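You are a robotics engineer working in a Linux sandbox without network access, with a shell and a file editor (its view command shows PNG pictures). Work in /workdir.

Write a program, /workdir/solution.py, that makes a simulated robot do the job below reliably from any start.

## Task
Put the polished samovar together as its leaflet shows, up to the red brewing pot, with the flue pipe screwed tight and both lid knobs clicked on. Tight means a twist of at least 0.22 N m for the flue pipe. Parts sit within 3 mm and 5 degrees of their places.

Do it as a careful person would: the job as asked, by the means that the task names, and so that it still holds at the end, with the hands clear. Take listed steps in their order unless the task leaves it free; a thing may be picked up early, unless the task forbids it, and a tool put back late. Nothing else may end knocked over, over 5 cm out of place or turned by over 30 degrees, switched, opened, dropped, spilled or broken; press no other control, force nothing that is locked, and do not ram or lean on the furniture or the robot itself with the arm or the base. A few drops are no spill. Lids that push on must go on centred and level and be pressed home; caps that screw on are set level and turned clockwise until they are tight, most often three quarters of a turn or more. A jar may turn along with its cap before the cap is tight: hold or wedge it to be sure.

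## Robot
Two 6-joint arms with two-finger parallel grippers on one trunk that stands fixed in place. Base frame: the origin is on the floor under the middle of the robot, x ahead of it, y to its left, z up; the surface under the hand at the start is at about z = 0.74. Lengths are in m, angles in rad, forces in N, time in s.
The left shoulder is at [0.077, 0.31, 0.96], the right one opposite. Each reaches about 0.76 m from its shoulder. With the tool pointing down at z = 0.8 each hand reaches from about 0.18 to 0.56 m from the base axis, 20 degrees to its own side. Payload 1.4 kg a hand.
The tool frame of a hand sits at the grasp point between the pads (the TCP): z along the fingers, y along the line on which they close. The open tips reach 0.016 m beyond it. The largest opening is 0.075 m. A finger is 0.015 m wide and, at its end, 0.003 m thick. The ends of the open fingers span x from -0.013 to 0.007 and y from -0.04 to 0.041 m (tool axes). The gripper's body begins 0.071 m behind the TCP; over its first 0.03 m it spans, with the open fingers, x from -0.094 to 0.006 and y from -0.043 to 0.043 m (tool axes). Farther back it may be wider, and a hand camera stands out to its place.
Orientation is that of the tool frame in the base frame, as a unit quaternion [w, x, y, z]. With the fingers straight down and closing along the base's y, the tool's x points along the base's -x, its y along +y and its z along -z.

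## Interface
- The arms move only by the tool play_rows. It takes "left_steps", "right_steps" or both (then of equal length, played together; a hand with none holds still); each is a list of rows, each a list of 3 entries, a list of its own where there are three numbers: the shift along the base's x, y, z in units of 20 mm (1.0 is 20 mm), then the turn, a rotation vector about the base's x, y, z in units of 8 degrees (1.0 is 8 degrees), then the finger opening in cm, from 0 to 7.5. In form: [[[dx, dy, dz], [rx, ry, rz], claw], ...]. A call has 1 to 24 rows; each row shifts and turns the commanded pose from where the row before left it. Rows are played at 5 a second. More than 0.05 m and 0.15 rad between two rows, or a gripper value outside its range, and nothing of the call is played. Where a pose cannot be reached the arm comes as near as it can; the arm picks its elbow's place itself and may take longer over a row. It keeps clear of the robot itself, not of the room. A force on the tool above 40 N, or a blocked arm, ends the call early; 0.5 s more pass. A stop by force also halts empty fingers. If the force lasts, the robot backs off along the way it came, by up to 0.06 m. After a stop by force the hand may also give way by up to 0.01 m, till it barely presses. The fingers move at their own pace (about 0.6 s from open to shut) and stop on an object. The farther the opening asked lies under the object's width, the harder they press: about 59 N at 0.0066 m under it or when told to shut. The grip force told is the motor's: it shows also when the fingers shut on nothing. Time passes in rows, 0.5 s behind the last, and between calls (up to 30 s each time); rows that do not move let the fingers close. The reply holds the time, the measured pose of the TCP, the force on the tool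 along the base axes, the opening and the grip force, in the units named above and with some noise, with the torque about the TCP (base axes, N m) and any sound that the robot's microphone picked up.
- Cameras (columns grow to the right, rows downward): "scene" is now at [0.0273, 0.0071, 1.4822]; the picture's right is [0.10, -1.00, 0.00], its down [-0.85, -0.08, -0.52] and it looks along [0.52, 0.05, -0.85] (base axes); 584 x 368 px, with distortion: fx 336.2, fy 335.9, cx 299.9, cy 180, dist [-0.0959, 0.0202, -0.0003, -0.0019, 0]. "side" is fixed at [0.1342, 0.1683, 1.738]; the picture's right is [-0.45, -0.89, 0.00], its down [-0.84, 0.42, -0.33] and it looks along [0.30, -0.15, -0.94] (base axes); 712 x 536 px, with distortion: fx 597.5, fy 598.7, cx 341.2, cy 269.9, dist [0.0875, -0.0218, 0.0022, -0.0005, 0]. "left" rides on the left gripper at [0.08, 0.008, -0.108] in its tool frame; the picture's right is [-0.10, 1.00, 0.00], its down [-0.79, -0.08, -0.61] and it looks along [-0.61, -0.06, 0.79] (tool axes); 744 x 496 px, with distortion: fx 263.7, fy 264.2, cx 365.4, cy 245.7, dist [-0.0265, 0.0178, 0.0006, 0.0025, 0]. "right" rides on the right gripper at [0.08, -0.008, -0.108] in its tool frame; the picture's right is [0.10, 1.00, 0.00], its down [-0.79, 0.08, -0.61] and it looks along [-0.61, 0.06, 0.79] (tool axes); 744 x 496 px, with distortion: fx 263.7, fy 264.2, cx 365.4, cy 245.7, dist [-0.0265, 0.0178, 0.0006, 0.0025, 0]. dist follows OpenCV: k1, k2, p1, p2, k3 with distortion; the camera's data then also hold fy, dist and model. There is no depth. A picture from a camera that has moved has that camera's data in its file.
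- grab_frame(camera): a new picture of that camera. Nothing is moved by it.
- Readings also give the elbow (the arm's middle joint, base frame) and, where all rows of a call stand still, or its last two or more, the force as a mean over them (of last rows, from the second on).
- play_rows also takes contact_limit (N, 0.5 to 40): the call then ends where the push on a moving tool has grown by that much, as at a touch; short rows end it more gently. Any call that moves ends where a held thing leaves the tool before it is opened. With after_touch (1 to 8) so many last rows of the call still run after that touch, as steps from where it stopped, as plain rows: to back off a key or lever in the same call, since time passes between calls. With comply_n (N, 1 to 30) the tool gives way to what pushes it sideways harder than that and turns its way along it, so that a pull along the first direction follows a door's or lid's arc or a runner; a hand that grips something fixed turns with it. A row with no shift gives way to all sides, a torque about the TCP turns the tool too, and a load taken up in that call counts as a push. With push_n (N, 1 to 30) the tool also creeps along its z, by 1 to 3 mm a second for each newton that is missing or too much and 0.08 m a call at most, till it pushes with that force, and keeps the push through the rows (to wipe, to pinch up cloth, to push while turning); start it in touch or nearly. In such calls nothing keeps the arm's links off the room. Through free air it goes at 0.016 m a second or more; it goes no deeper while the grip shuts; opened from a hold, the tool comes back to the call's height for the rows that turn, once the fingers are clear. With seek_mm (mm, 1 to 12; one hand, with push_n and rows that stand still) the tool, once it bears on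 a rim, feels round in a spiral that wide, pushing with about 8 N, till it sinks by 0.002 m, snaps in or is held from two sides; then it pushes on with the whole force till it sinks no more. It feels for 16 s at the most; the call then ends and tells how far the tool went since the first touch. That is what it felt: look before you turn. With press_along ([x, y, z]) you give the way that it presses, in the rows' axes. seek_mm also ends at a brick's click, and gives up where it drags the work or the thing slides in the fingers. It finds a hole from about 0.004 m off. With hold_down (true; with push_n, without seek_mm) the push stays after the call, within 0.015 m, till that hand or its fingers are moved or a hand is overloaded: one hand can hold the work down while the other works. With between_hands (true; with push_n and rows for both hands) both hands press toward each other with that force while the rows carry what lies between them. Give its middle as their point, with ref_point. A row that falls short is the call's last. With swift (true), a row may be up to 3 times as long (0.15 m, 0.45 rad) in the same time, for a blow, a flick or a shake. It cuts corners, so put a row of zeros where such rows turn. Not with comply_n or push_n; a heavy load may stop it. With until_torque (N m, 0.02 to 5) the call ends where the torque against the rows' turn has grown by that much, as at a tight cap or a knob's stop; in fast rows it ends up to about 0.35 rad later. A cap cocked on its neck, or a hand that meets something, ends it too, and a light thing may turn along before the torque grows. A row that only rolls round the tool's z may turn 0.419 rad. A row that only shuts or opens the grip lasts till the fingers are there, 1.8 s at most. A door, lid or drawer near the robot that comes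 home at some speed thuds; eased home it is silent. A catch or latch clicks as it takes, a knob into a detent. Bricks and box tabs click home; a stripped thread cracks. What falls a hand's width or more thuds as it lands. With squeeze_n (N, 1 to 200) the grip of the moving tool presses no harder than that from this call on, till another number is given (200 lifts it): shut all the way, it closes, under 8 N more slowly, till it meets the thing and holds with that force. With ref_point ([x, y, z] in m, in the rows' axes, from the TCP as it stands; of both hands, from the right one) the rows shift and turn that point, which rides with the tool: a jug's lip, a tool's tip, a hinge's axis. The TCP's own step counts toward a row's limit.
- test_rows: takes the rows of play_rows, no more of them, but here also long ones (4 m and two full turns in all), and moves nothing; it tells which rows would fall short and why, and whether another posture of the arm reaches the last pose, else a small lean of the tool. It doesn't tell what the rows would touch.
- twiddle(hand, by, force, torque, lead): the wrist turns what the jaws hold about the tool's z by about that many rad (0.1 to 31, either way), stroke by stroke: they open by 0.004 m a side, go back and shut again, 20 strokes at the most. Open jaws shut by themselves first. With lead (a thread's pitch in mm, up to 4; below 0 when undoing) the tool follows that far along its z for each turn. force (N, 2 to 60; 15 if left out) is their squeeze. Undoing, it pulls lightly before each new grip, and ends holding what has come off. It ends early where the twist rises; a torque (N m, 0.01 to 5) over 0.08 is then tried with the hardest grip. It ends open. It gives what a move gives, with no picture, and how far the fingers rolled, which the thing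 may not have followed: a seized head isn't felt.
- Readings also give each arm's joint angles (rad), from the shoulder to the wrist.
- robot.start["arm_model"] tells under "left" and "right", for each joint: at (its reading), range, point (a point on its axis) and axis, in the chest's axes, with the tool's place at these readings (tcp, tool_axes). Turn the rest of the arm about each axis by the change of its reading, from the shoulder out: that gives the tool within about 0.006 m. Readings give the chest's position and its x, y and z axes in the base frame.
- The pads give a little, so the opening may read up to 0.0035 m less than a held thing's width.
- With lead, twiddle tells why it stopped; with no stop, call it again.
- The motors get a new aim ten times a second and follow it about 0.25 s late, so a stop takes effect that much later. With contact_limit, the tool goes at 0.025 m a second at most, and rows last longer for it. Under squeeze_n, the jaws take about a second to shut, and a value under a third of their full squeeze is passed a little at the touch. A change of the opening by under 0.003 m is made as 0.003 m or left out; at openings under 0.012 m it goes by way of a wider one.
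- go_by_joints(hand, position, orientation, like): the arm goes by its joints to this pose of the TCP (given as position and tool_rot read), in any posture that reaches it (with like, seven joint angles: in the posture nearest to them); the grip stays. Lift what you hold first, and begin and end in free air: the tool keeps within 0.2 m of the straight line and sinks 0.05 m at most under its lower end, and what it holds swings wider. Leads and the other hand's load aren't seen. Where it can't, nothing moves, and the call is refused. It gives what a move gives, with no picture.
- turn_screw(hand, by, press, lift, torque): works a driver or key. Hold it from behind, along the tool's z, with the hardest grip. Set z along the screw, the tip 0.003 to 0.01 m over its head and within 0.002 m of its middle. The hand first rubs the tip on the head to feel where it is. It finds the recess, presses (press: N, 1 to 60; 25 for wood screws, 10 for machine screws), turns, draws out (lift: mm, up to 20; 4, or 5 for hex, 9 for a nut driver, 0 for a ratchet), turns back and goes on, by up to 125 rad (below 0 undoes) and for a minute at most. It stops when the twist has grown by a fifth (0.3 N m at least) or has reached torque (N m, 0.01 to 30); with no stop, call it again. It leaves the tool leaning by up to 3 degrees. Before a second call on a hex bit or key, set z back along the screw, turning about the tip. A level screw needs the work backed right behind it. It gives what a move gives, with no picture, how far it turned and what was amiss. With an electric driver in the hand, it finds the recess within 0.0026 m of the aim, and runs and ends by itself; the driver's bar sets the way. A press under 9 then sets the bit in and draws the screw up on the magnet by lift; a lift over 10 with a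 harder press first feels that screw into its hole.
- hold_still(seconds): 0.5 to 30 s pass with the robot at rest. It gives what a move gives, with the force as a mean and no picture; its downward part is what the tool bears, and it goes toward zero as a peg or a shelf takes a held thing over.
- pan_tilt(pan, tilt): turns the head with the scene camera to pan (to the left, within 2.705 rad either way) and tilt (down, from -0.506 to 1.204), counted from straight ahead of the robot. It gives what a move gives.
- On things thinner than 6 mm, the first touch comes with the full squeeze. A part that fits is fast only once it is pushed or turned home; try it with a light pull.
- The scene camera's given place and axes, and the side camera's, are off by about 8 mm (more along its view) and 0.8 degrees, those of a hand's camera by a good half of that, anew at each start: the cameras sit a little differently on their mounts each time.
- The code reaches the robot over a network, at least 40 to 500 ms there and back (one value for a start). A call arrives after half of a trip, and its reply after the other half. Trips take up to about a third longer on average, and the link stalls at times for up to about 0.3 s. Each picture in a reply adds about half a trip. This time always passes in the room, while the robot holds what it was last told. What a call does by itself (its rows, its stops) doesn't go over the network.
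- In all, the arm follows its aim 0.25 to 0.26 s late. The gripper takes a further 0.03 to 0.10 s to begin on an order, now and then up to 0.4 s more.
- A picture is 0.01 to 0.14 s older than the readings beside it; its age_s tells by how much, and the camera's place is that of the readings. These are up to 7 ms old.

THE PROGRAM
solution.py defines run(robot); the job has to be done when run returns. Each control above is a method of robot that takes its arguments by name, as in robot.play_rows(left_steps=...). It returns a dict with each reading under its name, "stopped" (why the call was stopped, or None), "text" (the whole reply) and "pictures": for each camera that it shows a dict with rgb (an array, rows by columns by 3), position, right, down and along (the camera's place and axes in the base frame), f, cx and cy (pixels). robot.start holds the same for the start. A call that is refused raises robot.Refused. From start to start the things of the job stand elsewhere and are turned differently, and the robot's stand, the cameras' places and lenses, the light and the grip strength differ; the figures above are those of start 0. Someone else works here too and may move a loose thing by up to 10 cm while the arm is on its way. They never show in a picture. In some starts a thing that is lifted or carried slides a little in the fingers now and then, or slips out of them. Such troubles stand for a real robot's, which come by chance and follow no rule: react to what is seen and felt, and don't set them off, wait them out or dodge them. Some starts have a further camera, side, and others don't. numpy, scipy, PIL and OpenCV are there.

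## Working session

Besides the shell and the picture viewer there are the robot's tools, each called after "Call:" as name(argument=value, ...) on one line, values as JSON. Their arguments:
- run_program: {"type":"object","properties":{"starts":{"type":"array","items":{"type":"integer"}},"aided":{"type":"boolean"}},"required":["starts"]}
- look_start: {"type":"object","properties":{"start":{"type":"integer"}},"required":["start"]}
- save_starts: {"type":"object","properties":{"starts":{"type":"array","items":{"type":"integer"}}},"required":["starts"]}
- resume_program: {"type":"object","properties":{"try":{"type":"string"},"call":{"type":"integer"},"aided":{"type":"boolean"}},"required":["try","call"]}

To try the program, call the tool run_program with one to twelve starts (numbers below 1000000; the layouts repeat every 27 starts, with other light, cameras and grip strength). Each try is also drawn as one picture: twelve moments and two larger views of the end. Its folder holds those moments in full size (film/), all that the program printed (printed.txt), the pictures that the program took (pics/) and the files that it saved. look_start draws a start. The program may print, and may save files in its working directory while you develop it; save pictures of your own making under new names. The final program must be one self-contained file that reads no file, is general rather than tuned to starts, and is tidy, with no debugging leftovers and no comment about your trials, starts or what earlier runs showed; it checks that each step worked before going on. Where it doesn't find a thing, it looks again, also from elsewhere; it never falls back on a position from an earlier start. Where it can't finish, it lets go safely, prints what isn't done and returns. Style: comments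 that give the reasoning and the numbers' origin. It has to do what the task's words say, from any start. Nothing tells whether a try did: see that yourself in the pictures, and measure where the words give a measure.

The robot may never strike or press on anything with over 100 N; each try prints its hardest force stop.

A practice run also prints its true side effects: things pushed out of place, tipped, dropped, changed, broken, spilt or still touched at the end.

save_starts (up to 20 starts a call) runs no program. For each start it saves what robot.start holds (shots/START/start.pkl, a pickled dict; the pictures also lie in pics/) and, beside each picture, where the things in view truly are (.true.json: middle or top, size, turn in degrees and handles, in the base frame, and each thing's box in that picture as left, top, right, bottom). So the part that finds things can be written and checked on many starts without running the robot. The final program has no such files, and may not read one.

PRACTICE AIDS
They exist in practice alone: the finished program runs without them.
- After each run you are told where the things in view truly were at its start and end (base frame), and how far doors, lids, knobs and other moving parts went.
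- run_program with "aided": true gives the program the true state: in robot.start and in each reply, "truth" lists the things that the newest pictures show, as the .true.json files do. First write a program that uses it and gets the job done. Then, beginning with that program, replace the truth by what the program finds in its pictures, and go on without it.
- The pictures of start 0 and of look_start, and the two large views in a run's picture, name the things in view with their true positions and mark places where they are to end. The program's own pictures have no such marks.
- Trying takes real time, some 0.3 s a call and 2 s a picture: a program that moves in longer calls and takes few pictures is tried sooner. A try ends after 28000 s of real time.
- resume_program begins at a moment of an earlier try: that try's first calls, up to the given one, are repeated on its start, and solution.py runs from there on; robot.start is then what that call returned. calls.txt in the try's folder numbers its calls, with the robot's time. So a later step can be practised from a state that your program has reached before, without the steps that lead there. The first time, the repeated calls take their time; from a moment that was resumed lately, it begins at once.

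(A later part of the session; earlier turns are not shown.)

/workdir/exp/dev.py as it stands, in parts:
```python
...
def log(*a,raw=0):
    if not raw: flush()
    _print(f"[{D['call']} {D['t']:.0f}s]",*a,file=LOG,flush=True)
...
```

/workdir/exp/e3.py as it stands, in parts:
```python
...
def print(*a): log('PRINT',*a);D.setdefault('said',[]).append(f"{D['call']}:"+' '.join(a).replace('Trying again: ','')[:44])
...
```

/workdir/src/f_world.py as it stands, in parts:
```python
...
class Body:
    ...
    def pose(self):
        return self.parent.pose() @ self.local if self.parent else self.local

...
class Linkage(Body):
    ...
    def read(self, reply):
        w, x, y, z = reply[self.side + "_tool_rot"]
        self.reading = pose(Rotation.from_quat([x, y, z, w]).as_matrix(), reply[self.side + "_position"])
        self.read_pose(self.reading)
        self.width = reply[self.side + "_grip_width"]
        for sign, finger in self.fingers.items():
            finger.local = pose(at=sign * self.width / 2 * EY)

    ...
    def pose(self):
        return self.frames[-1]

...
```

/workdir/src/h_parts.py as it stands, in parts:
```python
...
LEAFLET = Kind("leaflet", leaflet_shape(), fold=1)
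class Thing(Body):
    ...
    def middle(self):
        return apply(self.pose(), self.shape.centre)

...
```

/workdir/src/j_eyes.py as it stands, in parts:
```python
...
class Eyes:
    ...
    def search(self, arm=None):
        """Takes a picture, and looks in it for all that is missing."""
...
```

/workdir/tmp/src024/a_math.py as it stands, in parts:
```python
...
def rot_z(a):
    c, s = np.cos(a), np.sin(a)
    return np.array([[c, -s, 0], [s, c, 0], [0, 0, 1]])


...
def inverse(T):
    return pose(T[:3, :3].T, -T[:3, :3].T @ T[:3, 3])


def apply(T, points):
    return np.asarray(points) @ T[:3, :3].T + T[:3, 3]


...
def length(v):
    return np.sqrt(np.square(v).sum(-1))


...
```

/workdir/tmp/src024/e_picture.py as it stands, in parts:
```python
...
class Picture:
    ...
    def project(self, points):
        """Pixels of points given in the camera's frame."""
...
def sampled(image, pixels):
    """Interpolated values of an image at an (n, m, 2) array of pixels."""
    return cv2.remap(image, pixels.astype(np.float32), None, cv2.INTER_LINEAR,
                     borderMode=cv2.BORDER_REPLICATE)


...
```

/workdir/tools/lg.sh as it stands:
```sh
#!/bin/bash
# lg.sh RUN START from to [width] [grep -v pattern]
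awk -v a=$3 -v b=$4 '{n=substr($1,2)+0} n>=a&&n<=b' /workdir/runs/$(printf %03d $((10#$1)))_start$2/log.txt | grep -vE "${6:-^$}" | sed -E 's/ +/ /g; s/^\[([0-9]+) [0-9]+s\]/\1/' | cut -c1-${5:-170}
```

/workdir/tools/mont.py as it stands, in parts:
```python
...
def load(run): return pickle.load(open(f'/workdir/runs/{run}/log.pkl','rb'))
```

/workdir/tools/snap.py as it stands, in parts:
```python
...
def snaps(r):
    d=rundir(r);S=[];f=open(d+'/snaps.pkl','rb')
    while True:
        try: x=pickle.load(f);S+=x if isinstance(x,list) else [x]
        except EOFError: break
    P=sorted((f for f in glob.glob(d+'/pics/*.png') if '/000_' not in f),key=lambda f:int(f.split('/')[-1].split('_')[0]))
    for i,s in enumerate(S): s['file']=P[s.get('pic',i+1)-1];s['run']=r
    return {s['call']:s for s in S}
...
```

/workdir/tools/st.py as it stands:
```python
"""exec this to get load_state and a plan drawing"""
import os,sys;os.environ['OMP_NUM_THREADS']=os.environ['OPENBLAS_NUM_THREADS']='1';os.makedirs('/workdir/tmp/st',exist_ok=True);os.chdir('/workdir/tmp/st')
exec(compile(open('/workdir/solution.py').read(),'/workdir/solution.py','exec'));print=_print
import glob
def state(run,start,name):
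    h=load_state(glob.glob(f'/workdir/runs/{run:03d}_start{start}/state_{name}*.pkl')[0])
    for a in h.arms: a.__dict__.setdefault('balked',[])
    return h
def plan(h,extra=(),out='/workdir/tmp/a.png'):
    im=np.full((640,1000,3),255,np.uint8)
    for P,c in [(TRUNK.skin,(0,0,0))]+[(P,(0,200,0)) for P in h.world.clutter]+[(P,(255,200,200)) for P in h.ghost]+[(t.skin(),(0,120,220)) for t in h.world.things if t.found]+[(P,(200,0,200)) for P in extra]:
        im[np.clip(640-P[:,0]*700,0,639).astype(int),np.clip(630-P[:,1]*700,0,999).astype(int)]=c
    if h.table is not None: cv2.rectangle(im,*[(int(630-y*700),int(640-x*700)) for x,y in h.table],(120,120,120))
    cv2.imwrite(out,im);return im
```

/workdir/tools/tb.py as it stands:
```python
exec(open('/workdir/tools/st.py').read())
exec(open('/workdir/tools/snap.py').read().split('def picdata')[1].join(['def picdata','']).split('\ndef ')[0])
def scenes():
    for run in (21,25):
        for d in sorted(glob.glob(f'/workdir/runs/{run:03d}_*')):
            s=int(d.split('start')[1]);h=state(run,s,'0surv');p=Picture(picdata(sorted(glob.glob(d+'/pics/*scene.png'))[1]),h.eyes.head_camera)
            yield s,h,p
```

```bash
cd /workdir && grep -E "STATE 4|MOVE handle" runs/025_start19/log.txt | head -3 | cut -c1-150; bash tools/lg.sh 025 19 444 480 200 "way"; grep -h "END handle" runs/02[15]*/log.txt | sed -E 's/.*END handle//; s/ +/ /g; s/tilt.*//' | tr '\n' ';'
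```

```text
[424 696s] === STATE 4handle cpu 57
[425 696s] MOVE handle right cost 4.3 tilt 52 w 17 from [ 636.3 -118.7] to [427.   -9.4 876.9]
[537 819s] MOVE handle right cost 5.4 tilt 52 w 17 from [433.2 -28.2] to [423.3 -16.8 877. ]
445 look rl pipe59 foot60 pipe49 foot67 | urn q53 d8.8,1.6 [374.4 48.3 787.3] t0.1 true [359. 25.] [787. 899.] t0 y-25.0 | handle q62 d0.0,0.1 [423.3 -16.5 893.3] t89.9 true [420. -12.] [881. 904.] t2
446 glide r err [ 0.8 -0.4 -0.1] z 892.8 [0.9, -0.3, 1.0] L
447 glide r err [-0.3 -0.2 -0.5] z 892.4 [2.9, 1.7, 0.4] L
449 look rl pipe56 foot61 pipe59 foot70 | urn q53 d4.8,4.5 [372.3 47.3 787.3] t0.1 true [359. 25.] [787. 899.] t0 y-25.0 | handle q63 d0.0,0.0 [421.3 -17.4 892.4] t90.1 true [420. -12.] [880. 904.] t2
450 glide r err [-0.9 -1.1 -1.8] z 891.1 [-1.9, -2.4, -0.8] L
451 glide r err [ 0.6 -0.1 0.7] z 893.7 [0.1, 0.9, -0.9] L
452 glide r err [-0.4 1.2 -0.8] z 892.1 [-3.4, -2.1, 0.1] L
453 glide r err [ 0.2 0. -0.4] z 892.5 [2.5, 1.2, -1.4] L
455 look rl pipe59 foot61 pipe59 foot71 | urn q54 d1.5,3.6 [372.3 47.6 787.4] t0.2 true [359. 25.] [787. 899.] t0 y-25.0 | handle q63 d0.0,0.1 [421.4 -16.6 892.5] t89.9 true [420. -12.] [880. 904.] t2
456 glide r err [-0.5 1.4 5.5] z 891.0 [-0.6, -1.7, 7.0] 
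457 bear 3 z 890.8 [-2.7, -1.6, 3.4]
459 look rl pipe57 foot64 pipe60 foot71 | urn q53 d0.1,2.7 [372.9 47.9 787.3] t0.2 true [359. 25.] [787. 899.] t0 y-25.0 | handle q63 d0.4,0.3 [422.5 -15.9 892.1] t90.5 true [421. -12.] [879. 903.] t3
460 glide r err [0.5 0.2 0.3] z 893.3 [-2.3, -2.9, -0.8] L
462 look rl pipe64 foot63 pipe58 foot70 | urn q54 d0.4,3.0 [372.8 47.7 787.3] t0.2 true [359. 25.] [787. 899.] t0 y-24.0 | handle q62 d0.2,0.2 [420.6 -15.7 892.5] t89.7 true [419. -11.] [880. 904.] t2
463 glide r err [-0. 0.5 -0.1] z 892.9 [-0.3, 1.3, 0.7] L
465 look rl pipe56 foot63 pipe59 foot72 | urn q54 d0.4,2.3 [372.6 47.5 787.3] t0.1 true [359. 25.] [787. 899.] t0 y-24.0 | handle q62 d0.1,0.1 [420.5 -15.6 892.6] t90.0 true [419. -10.] [880. 904.] t2
466 glide r err [-0.1 1. 5.8] z 891.4 [-1.1, -1.6, 6.8] 
467 bear 3 z 891.8 [2.3, 0.6, 3.4]
469 look rl pipe57 foot64 pipe59 foot71 | urn q54 d0.1,1.5 [372.8 47.7 787.3] t0.1 true [359. 25.] [787. 899.] t0 y-24.0 | handle q63 d0.0,0.1 [421.5 -15.4 892.4] t90.4 true [420. -11.] [880. 904.] t2
470 glide r err [ 1.1 0.2 -0.1] z 892.9 [-2.4, -1.7, -1.3] L
471 glide r err [ 0.1 -0.5 0. ] z 893.0 [1.6, -0.7, -2.7] L
473 look rl pipe58 foot64 pipe62 foot71 | urn q54 d0.1,1.7 [372.9 47.5 787.3] t0.1 true [359. 25.] [787. 899.] t0 y-24.0 | handle q64 d0.1,0.1 [421.1 -18.9 891.4] t89.5 true [420. -14.] [879. 903.] t2
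474 glide r err [-0. 0.5 0.1] z 893.0 [0.7, 0.4, -0.8] L
476 look rl pipe63 foot64 pipe61 foot72 | urn q54 d0.1,1.4 [372.9 47.5 787.3] t0.1 true [359. 25.] [787. 899.] t0 y-24.0 | handle q63 d0.0,0.1 [422.1 -17.7 893. ] t90.0 true [421. -13.] [880. 904.] t2
477 glide r err [1.5 1.7 4.9] z 890.9 [-0.1, -0.4, 3.8] 
478 glide r err [2.1 1.4 6.7] z 890.6 [1.2, -0.5, 3.3] 
479 bear 3 z 887.3 [0.8, -0.6, 2.9]
 [-1.4 -1.2 0. ] yaw 0 ; [-2.2 1. 0. ] yaw 0 ; [-0.4 -0. 0. ] yaw 0 ; [161.6 -0. 0. ] yaw 0 ; [ 1. -1.4 0. ] yaw 0 ; [ 0.3 -1.4 0. ] yaw 0 ; [-1.7 -1.3 0. ] yaw 0 ; [-0.7 -2.1 0. ] yaw 0 ; [ 290.5 69.5 -120. ] yaw 0 ; [ 452.5 69.5 -120. ] yaw 0 ; [-1.6 1. 0. ] yaw 0 ; [-2. -1.2 0. ] yaw 0 ; [-0.1 0. 0. ] yaw 0 ; [ 0.1 -0. 0. ] yaw 0 ; [-0.8 0.8 0. ] yaw 0 ; [0.3 1.4 0. ] yaw 0 ; [-0.2 -1.4 0. ] yaw 0 ; [ 0.7 -0.8 0. ] yaw 0 ; [-0.1 0. 0. ] yaw 0 ; [ 0.1 -0. 0. ] yaw 0 ; [ 1. -0. 0.] yaw 0 ; [ 0. -1.7 0. ] yaw 0 ; [-0.7 -0.6 0. ] yaw 0 ; [-1.5 0.1 0. ] yaw 0 ; [ 0.4 -0. 0. ] yaw 0 ; [-0. 2.8 0. ] yaw 0 ; [0.4 1.4 0. ] yaw 0 ; [ 0.2 -2.2 0. ] yaw 0 ; [-0.4 -1.4 0. ] yaw 0 ; [0.4 1.4 0. ] yaw 0 ; [-1.1 -0.7 0. ] yaw 0 ; [-1. 1.4 0. ] yaw 0 ; [ 31.9 -63.3 187. ] yaw 0 ; [193.9 -63.3 187. ] yaw 0 ; [0.4 0.7 0. ] yaw 0 ; [ 0.3 -0. 0. ] yaw 0 ; [ 139. 118. -120.] yaw 0 ; [ 301. 118. -120.] yaw 0 ; [-1.7 -1.3 0. ] yaw 0 ; [-1.3 -1.3 0. ] yaw 0 ; [ 202.7 -10.6 -120. ] yaw 0 ; [ 364.7 -10.6 -120. ] yaw 0 ; [-1.8 0.1 0. ] yaw 0 ; [-1.9 -2.1 0. ] yaw 0 ; [ -1.7 -237.7 -120. ] yaw 0 ; [ 160.3 -237.7 -120. ] yaw 0 ; [-0.6 -1.8 0. ] yaw 0 ; [-0.1 -0.9 0. ] yaw 0 ;
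```

```bash
cd /workdir && export OMP_NUM_THREADS=1 && cat tools/yaws.py; bash tools/lg.sh 025 19 385 426 260 "way" | sed -E 's/err \[[^]]*\]//' | tail -36
```

```text
import pickle,numpy as np,sys,glob,re
for d in sorted(glob.glob(f'/workdir/runs/{int(sys.argv[1]):03d}_start*'),key=lambda d:int(d.split('start')[1])):
    L=open(d+'/log.txt').read();m=re.search(r'\[(\d+) \d+s\] === STATE 3pipe',L)
    if not m: continue
    f=open(d+'/snaps.pkl','rb');last=None;out=''
    while 1:
        try: x=pickle.load(f)
        except EOFError: break
        if x['call']<int(m[1]): continue
        u={t['name']:t for t in x['truth']};r=np.array([u[k]['yaw'] for k in('samovar foot','vent ring','samovar urn')]+[1e3*v for v in u['samovar foot']['centre'][:2]])
        if last is None: last=r;out+=f'rel {(r[0]-r[2]+30)%60-30:.0f};'
        d_=(r-last+180)%360-180
        if np.abs(d_).max()>1.5: out+=f" {x['call']}:{d_.round().astype(int).tolist()}";last=r
    print(d.split('start')[1],out,'tight at',(re.search(r'\[(\d+) \d+s\] === STATE 4hand',L) or [0,0])[1])
385 opening 0.0 width 32.8 52.9
386 glide l  z 797.0 [-4.0, 1.8, 3.8] 0.05
387 glide l  z 796.7 [-1.8, 1.1, 4.4] 0.09
388 glide l  z 796.6 [1.0, -0.8, 8.0] 0.08
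389 glide l  z 796.2 [-1.7, 1.8, 4.7] 0.07
390 glide l  z 796.4 [-3.3, 1.8, 4.2] 0.05
391 glide l  z 796.3 [-2.9, 3.7, 4.6] 0.11
392 glide l  z 796.1 [-5.0, 4.7, 1.5] 0.06
393 glide l  z 796.9 [4.5, -4.0, 7.7] 0.08
394 glide l  z 796.7 [-0.1, 0.3, 3.5] 0.12
395 glide l  z 796.9 [5.9, -2.5, 7.1] 0.24
396 glide l  z 793.8 [-1.1, 0.9, 18.1] 0.36
397 glide l  z 789.8 [2.8, 1.4, 18.2] 0.01
398 glide l  z 788.7 [4.1, -2.5, 21.0] 0.07
399 glide l  z 789.1 [0.3, 0.4, 19.5] 0.11
400 glide l  z 788.0 [3.3, -2.9, 21.8] 0.09
401 glide l  z 791.4 [3.2, -2.0, 7.4] 0.07
402 glide l  z 791.7 [1.9, -4.0, 6.6] 0.1
405 opening 56.0 width 56.6 0.0
409 look lr foot69 lid77 foot73 lid81 | urn q45 d0.0,0.0 [378. 54.6 787.3] t0.1 true [359. 25.] [787. 899.] t0 y-25.0 | pipe q54 d7.9,0.7 [379. 53.5 798.6] t0.2 true [371. 53.] [798. 934.] t0 y166.0
410 glide l  z 926.0 [-2.9, 1.3, -0.5] L
411 opening 0.0 width 33.1 53.6
412 glide l  z 797.0 [-3.8, 2.2, 3.5] 0.3
413 glide l  z 792.8 [-1.9, 1.0, 19.8] -0.11
414 glide l  z 790.9 [-3.0, -0.2, 21.8] 0.13
415 glide l  z 790.6 [0.1, 0.8, 23.5] 0.44
416 glide l  z 790.3 [-3.2, 1.3, 22.4] 0.5
417 bear 2 z 793.8 [0.0, -0.6, 3.8]
418 look r | TURN foot lead 2.6 yaw 10
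421 opening 56.0 width 55.4 0.1
422 glide l  z 963.3 [-3.5, 2.2, -0.2] 
424 look lr urn54 hold71 urn45 lid81 crow69 | urn q45 d0.0,0.0 [379. 52.3 787. ] t0.1 true [359. 25.] [787. 899.] t0 y-25.0 | foot q74 d2.6,0.2 [379.1 53.9 739.9] t0.1 true [371. 53.] [740. 812.] t0 y-104.0 | pipe q64 d5.9,0.8 [380.4 55.3 797.7] t0.7 true [371
424 SITS pipe [-0.9 -1.6 -0.2 -0.5 0.4 1. ]
424 === STATE 4handle cpu 57
425 look s urn48 pipe62 foot81 hold73 lid73 crow75 key69 hand59 cap80 hand54 knob81
425 MOVE handle right cost 4.3 tilt 52 w 17 from [ 636.3 -118.7] to [427. -9.4 876.9]
```

```bash
cd /workdir && export OMP_NUM_THREADS=1 && python tools/yaws.py 25 | cut -c1-330; for d in runs/02[15]_*; do echo -n "${d#*start}: "; awk '/STATE 3pipe/{f=1} /STATE 4hand/{f=0} f&&/glide/&&$NF~/^-?[0-9.]+$/{a[++n]=$NF*100} f&&/opening 0.0/{a[++n]="|"} END{for(i=n-13;i<=n;i++) printf "%s ",a[i]; print ""}' $d/log.txt; done
```

```text
3 rel 0; tight at 446
15 rel 1; 407:[-3, -2, -2, -2, -1] tight at 413
16 rel -1; tight at 448
17 rel 0; 416:[-3, -2, -3, -1, -1] tight at 430
18 rel 0; 503:[-2, -3, -2, -2, -1] tight at 509
19 rel 1; 408:[-3, 13, 17, 2, -1] 847:[2, 1, 2, 0, -1] tight at 424
20 rel -1; 405:[-2, -2, -3, -1, -1] tight at 411
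22 rel -1; tight at 409
23 rel 0; tight at 0
24 rel 1; 423:[-2, -2, -2, 0, -1] tight at 429
0: 8 10 9 8 2 6 9 9 5 7 6 28 44 57 
10: 10 5 9 11 7 7 4 11 8 5 | 14 19 49 
11: 7 7 3 10 8 10 6 6 5 7 6 33 35 53 
12: 2 8 5 5 6 7 11 9 5 24 33 45 | 51 
13:               
14: 9 8 8 12 10 7 9 9 11 8 | 10 38 55 
2: -2 8 6 4 4 8 5 2 12 44 12 34 | 57 
4: 6 7 5 6 7 8 6 29 27 27 -7 22 36 48 
5: 9 10 3 8 8 6 5 7 15 10 | 23 20 58 
6: 8 5 | 11 11 8 7 5 3 6 5 14 42 69 
7: 8 11 9 10 9 9 9 | 8 6 7 20 29 51 
8: 7 11 8 23 0 -3 8 | 6 9 6 27 36 48 
15: 11 6 7 8 10 10 4 8 5 7 6 8 33 47 
16: 7 9 4 10 4 8 11 8 8 11 0 | 29 47 
17: 8 10 7 9 8 7 4 16 34 0 35 | 45 46 
18: 7 8 7 5 8 6 7 1 7 2 1 9 34 50 
19: 24 36 1 7 11 9 7 10 | 30 -11 13 44 50 
20: 6 | 7 10 3 8 8 4 11 8 12 9 29 66 
21:               
22: 8 10 2 11 7 10 23 41 45 45 32 -3 8 53 
23:               
24: 4 7 | 11 12 9 10 8 8 10 3 13 34 53 
25:               
3: 5 13 | 5 9 12 9 6 9 9 8 18 21 49 
```

```bash
cd /workdir && export OMP_NUM_THREADS=1 && cat > tools/turns.py <<'E'
import pickle,numpy as np,sys,glob,re
for d in sorted(sum((glob.glob(f'/workdir/runs/{int(r):03d}_start*') for r in sys.argv[1:]),[])):
    L=open(d+'/log.txt').read();e=re.search(r'\[(\d+) \d+s\] === STATE 4hand',L)
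    if not e: continue
    a=int(re.findall(r'\[(\d+) \d+s\] +bear 3',L[:e.start()])[-1]);f=open(d+'/snaps.pkl','rb');Y=[]
    while 1:
        try: x=pickle.load(f)
        except EOFError: break
        u={t['name']:t for t in x['truth']}
        if x['call']>int(e[1])+1: break
        if 'flue pipe' not in u: continue
        y=u['flue pipe']['yaw']-u['samovar foot']['yaw']
        if x['call']<a: Y=[y]
        elif abs(y-Y[-1])>1: Y.append(y)
    s=(-np.diff(Y)+20)%360-20
    print(d.split('start')[1],s.astype(int).tolist(),int(s.sum()),'end rel',int(Y[-1]%360))
E
python tools/turns.py 21 25
```

```text
0 [209, 222, 220, 217, 226] 1094 end rel 187
10 [189, 217, 218, 222, 222, 28] 1096 end rel 28
11 [205, 220, 223, 223, 222] 1093 end rel 197
12 [206, 217, 222, 224, 224] 1093 end rel 107
14 [172, 225, 218, 222, 226, 29] 1092 end rel 156
2 [204, 223, 222, 226, 218] 1093 end rel 316
4 [35, 223, 224, 222, 227, 162] 1093 end rel 99
5 [222, 224, 217, 216, 212, 4] 1095 end rel 47
6 [34, 222, 225, 221, 223, 172] 1097 end rel 114
7 [186, 223, 224, 222, 226, 21] 1102 end rel 64
8 [190, 223, 224, 221, 173, 62] 1093 end rel 348
15 [206, 223, 218, 222, 224] 1093 end rel 210
16 [188, 223, 219, 223, 224, 16] 1093 end rel 99
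17 [205, 225, 223, 225, 213, 3] 1094 end rel 256
18 [205, 223, 221, 222, 223] 1094 end rel 31
19 [16, 225, 221, 227, 222, 168, 14] 1093 end rel 256
20 [17, 222, 226, 221, 226, 183] 1095 end rel 61
22 [34, 221, 224, 217, 222, 177] 1095 end rel 284
24 [33, 222, 222, 224, 223, 169] 1093 end rel 29
3 [35, 222, 227, 221, 226, 161] 1092 end rel 259
```

```bash
cd /workdir; for d in 021_start2 021_start4 021_start8 025_start17 025_start22 021_start7 021_start0 021_start11 025_start18 025_start3; do echo -n "${d#*start}: "; sed -E 's/\[ +/[/g' runs/$d/log.txt | awk '/STATE 3pipe/{f=1} /STATE 4hand/{f=0} f&&/glide/&&$NF~/^-?[0-9.]+$/{a[++n]=sprintf("%d(%.0f,%.0f)",$NF*100,$(NF-4)-797,$(NF-1))} f&&/bear 2/{a[++n]=sprintf("end%.0f",$6-797)} f&&/heard/{a[++n]=$NF} f&&/opening 0.0/{a[++n]="|";g=$NF} END{for(i=n-10;i<=n;i++) printf "%s ",a[i]; print "grip",g}'; done; for d in runs/015_*; do echo -n "${d#*start}: "; grep -iE "twist|screw" $d/log.txt | tail -1 | cut -c1-150; done 2>/dev/null | head -3
```

```text
2: 4(1,4) 8(1,6) 5(1,7) 2(1,4) 12(1,6) 44(0,6) 12(-2,20) 34(-4,22) | 56(-2,21) end-0 grip 59.5
4: 7(-1,4) 8(-1,6) 6(-0,7) 28(0,6) 27(-4,21) 27(-5,22) -7(-7,20) 22(-7,22) 36(-7,22) 48(-7,22) end-4 grip 57.4
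8: 0(-3,19) -3(-5,19) 8(-5,19) | 6(-9,21) 9(-7,5) 6(-7,5) 27(-7,6) 36(-10,22) 48(-9,22) end-6 grip 60.1
17: 8(0,6) 7(0,8) 4(0,6) 16(-0,6) 34(-0,7) 0(-4,19) 35(-6,22) | 45(-4,22) 46(-6,23) end-2 grip 59.8
22: 7(-0,7) 10(0,7) 23(-0,7) 41(-3,20) 45(-4,21) 45(-4,22) 32(-5,22) -3(-7,20) 8(-8,20) 53(-8,21) end-5 grip 50.0
7: 9(0,8) 9(-0,4) 9(-0,7) | 8(-1,3) 6(-1,5) 7(-1,6) 20(-1,5) 28(-5,21) 51(-6,22) end-4 grip 57.4
0: 2(-0,3) 6(-0,4) 9(0,5) 9(0,7) 5(0,7) 7(-0,7) 6(0,5) 28(0,6) 44(-3,21) 56(-4,21) end-1 grip 59.1
11: 8(-0,4) 10(0,4) 6(-0,6) 6(0,5) 5(-0,5) 7(-0,4) 6(-0,6) 33(-1,6) 35(-4,19) 53(-5,21) end-1 grip 59.9
18: 8(1,8) 6(0,3) 7(1,8) 1(1,7) 7(1,7) 2(1,7) 1(1,7) 9(0,8) 34(0,6) 50(-3,22) end0 grip 54.9
3: 9(1,4) 12(1,5) 9(0,4) 6(0,5) 9(0,5) 9(1,5) 8(1,3) 18(1,4) 21(1,6) 49(-2,20) end0 grip 50.8
1: 10: 11: 12: 13: 2: 4: 5: 6: 7: 8: 9: 
```

```bash
cd /workdir && grep -n -A22 "def screw_tight" tmp/src015/*.py | grep -iE "push|twist|strain" | cut -c1-190; for d in runs/015_* runs/017_*; do echo -n "${d#runs/}: "; sed -E 's/\[ +/[/g' $d/log.txt | awk '/glide/&&$NF~/^-?[0-9]\.[0-9]+$/{a[++n]=$NF*100; if($NF>.25&&!k)k=n} END{for(i=k-2;i<=k+14&&i<=n;i++) printf "%s ",a[i]; print ""}'; done
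```

```text
tmp/src015/k_work.py-122-        """Turns the pipe clockwise, stroke by stroke, till its twist is well over the 0.22 N m asked for."""
tmp/src015/k_work.py-123-        pipe, twists = arm.held, []
tmp/src015/k_work.py-130-            T, twist = arm.pose(), 0
tmp/src015/k_work.py-131-            while slack(arm.posture(T := rolled(T, -0.12 if twist > 0.12 else -0.3))) > REACH_SLACK:
tmp/src015/k_work.py-132-                # Pushing down starts the thread, and keeps the foot from turning on the table.
tmp/src015/k_work.py-134-                arm.glide(T, push=12 if twist > 0.12 else 7)
tmp/src015/k_work.py-135-                twists.append(arm.reply[arm.side + "_moment"][2])
tmp/src015/k_work.py-136-                twist = twists[-1] - np.median(twists)  # less the wrist's own friction
tmp/src015/k_work.py-137-                if twist > 0.38:
015_start1: 16 10 48 
015_start10:    
015_start11: 9 19 54 
015_start12: 7 4 40 58 
015_start13: 24 10 53 
015_start2:    
015_start4: 10 8 29 36 11 31 36 49 17 8 12 33 64 
015_start5: 3 10 32 39 63 
015_start6: 8 22 47 36 37 46 37 52 73 58 10 41 26 26 14 28 36 
015_start7:    
015_start8:    
015_start9: 8 11 30 33 52 
017_start1: 6 14 27 3 40 44 64 
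017_start10: 3 25 43 54 
017_start13:    10 5 5 6 8 10 7 1 6 9 10 8 6 4 
017_start4: 13 5 37 35 27 -4 36 59 
017_start6: 24 18 41 56 
017_start9: 10 12 32 21 -10 30 50 
```

```bash
cd /workdir && grep -h -B1 "does not sit" runs/025_*/log.txt | grep SITS | cut -c1-100; bash tools/lg.sh 025 15 112 120 260 way; bash tools/lg.sh 025 3 836 846 260 "way|opening"| tail -5; bash tools/lg.sh 025 24 97 112 200 "look s|glide"; bash tools/lg.sh 025 18 28 36 200 "way|glide"
```

```text
[120 192s] SITS ring [-1.2 -1.7 -1.1 -2.6  3.3  0.2]
[156 233s] SITS ring [-1.4 -0.5 -1.4 -2.2  4.5  0.2]
[184 344s] SITS ring [-2.6  0.5 -1.6  0.6  4.8 -0. ]
[846 1205s] SITS cap [-0.7 -0.3  0.2 -4.1  4.  -0.2]
112 glide l err [-0.4 0.6 -0.4] z 777.8 [0.9, 0.5, 0.2] 
113 glide l err [ 0.3 -0.4 0.1] z 770.8 [0.5, -0.1, 1.3] 
114 bear 3 z 770.4 [1.7, 0.0, 3.4]
117 opening 75.0 width 74.7 0.0
118 glide l err [-0.4 0.1 0.3] z 833.5 [-0.2, 0.0, -2.8] 
120 look lr hold75 pot65 pot58 hold72 | foot q73 d0.1,0.1 [385.8 71.1 740. ] t0.0 true [381. 67.] [740. 812.] t0 y-124.0 | ring q62 d2.8,4.3 [383.8 71.5 768.9] t4.2 true [380. 66.] [770. 794.] t0 y-133.0
120 SITS ring [-1.2 -1.7 -1.1 -2.6 3.3 0.2]
120 PRINT Trying again: the vent ring does not sit right
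840 bear 3 z 991.0 [1.5, 0.8, 3.5]
844 glide r err [-0.1 0.2 -3.8] z 1057.9 [-2.5, -1.9, -1.9] 
846 look rl hold79 urn65 lid70 | pot q59 d0.1,0.0 [379.3 106.8 941.3] t0.1 true [380. 105.] [941. 999.] t0 y-121.0 | cap q49 d1.6,5.8 [379.6 106. 992.5] t5.8 true [381. 106.] [ 992. 1021.] t0 y140.0
846 SITS cap [-0.7 -0.3 0.2 -4.1 4. -0.2]
846 PRINT Trying again: the brewing pot lid does not sit right
97 look l pipe69 urn54 | ring q72 d1.2,0.5 [227.6 219.5 780.3] t0.1 true [226. 220.] [780. 805.] t0 y150.0
97 way l 2 [-0.9 0.9 1.3 1.1 -0.2 0.6]
98 VIEW ring right d 0.38 el 36 apart [69] cpu 1.1
98 way r 4 [ 1.3 -0.2 2.1 0.7 0. 0. ]
100 TEXT right hand out of reach, approached as far as the arm can: row 3 (row 3: the arm would meet the other arm; short by 0.022 m and 0.0 rad)
100 TEXT right joints allow a turn about the tool's z of: [0.698, 0.0]
100 PRINT Trying again: the right hand falls short
102 TEXT left hand out of reach, approached as far as the arm can: row 1 (row 1: the arm would meet the other arm; short by 0.003 m and 0.0 rad)
103 PRINT Trying again: the left hand falls short
105 TEXT left hand out of reach, approached as far as the arm can: row 2 (row 2: the arm would meet the other arm; short by 0.004 m and 0.0 rad)
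106 PRINT Trying again: the left hand falls short
109 MOVE ring left cost 0.4 tilt 15 w 54 from [358.6 54.8] to [360.5 54.6 770.1]
109 way r 2 [-1.3 -0.1 1.8 1.2 -0. -0. ]
111 way l 2 [-0.5 0.8 1.4 1.1 0.2 -0.9]
112 VIEW ring right d 0.25 el 24 apart [52] cpu 0.4
112 way r 1 [ 0.5 0.2 2.4 0. -0.2 0.6]
31 look l crow73 pot65 | pipe q5 d0.0,0.0 [430.4 83.4 756.9] t89.9 true [419. 55.] [735. 779.] t90 y97.0
31 PRINT Trying again: the flue pipe is not where it should be
34 look s hold76 pot75 foot79 lid78 crow80 hand63 hand60 cap84 knob79
36 look s urn68 hold77 pot74 foot79 lid78 crow78 key68 ring73 hand64 hand61 cap84 knob82 pipe5 | FIND pipe [419.5 58.5 757. ]
36 TRUNK [-3.9 2.7 -0.7 -0. 0. -0.1]
36 VIEW pipe right d 0.22 el 36 apart [] cpu 0.0
```

```bash
cd /workdir && export OMP_NUM_THREADS=1 && python - <<'E'
exec(open('/workdir/tools/tb.py').read())
np.set_printoptions(precision=0)
for s,h,p in scenes():
    w=h.world;out=[];w.__dict__.setdefault('heading',0)
    for q in (2,3,1):
        R=rot_z(w.heading+q*np.pi/2);M=np.array([t.middle() for t in w.things if t.kind is not LEAFLET])@R
        G=np.moveaxis(np.mgrid[M[:,0].max():M[:,0].max()+.2:.005,M[:,1].min():M[:,1].max():.005,.74:.741],0,-1)[:,:,0]
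        v=sampled(p.looks,p.project(apply(inverse(p.camera.pose()),G@R.T)))
        st=length(np.median(v[3:]-v[:-3],1)*[1,2.5,2.5])*100;k=np.argmax(np.r_[st,99]>6)
        out.append(f"{k*5+10} e{-(G[k,0,0]+.01)*1e3:.0f} b{st[:max(k-1,1)].max():.0f} p{st[k:k+4].max(initial=0):.0f}")
    print(s,*out,sep=' | ')
E
```

```text
0 | 35 e273 b1 p67 | 10 e-259 b10 p10 | 50 e-367 b4 p6
10 | 35 e284 b2 p66 | 15 e-184 b5 p11 | 20 e-445 b2 p7
11 | 40 e274 b1 p64 | 10 e-182 b10 p14 | 195 e-601 b4 p0
12 | 20 e276 b1 p53 | 75 e-438 b2 p87 | 50 e-311 b3 p6
13 | 30 e291 b2 p64 | 50 e-433 b5 p77 | 195 e-509 b4 p0
14 | 50 e237 b1 p81 | 125 e-286 b4 p69 | 195 e-595 b6 p0
2 | 30 e282 b2 p59 | 80 e-340 b1 p72 | 90 e-431 b5 p7
4 | 40 e228 b2 p62 | 110 e-423 b3 p76 | 100 e-368 b6 p8
5 | 25 e227 b2 p63 | 30 e-313 b4 p6 | 195 e-494 b3 p0
6 | 65 e289 b2 p63 | 55 e-235 b3 p70 | 45 e-556 b2 p7
7 | 50 e240 b1 p88 | 55 e-280 b1 p76 | 20 e-442 b3 p7
8 | 65 e225 b1 p63 | 65 e-391 b3 p74 | 195 e-563 b6 p0
15 | 50 e287 b1 p66 | 45 e-233 b5 p70 | 35 e-502 b4 p6
16 | 55 e229 b1 p60 | 40 e-288 b3 p68 | 95 e-552 b3 p6
17 | 10 e229 b67 p67 | 95 e-287 b3 p68 | 200 e-689 b4 p0
18 | 195 e-11 b2 p0 | 10 e-206 b10 p10 | 200 e-598 b2 p0
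19 | 55 e288 b1 p61 | 85 e-336 b4 p71 | 75 e-446 b5 p10
20 | 60 e280 b1 p69 | 55 e-295 b2 p71 | 95 e-548 b5 p7
21 | 50 e278 b3 p57 | 45 e-434 b2 p70 | 75 e-279 b3 p6
22 | 50 e234 b1 p69 | 45 e-336 b1 p70 | 15 e-350 b4 p9
23 | 65 e234 b3 p78 | 80 e-333 b1 p67 | 15 e-401 b4 p9
24 | 30 e197 b1 p97 | 65 e-338 b2 p77 | 195 e-567 b5 p0
25 | 20 e283 b1 p62 | 125 e-285 b5 p68 | 15 e-382 b3 p7
3 | 40 e272 b5 p29 | 150 e-634 b2 p73 | 65 e-77 b5 p7
```

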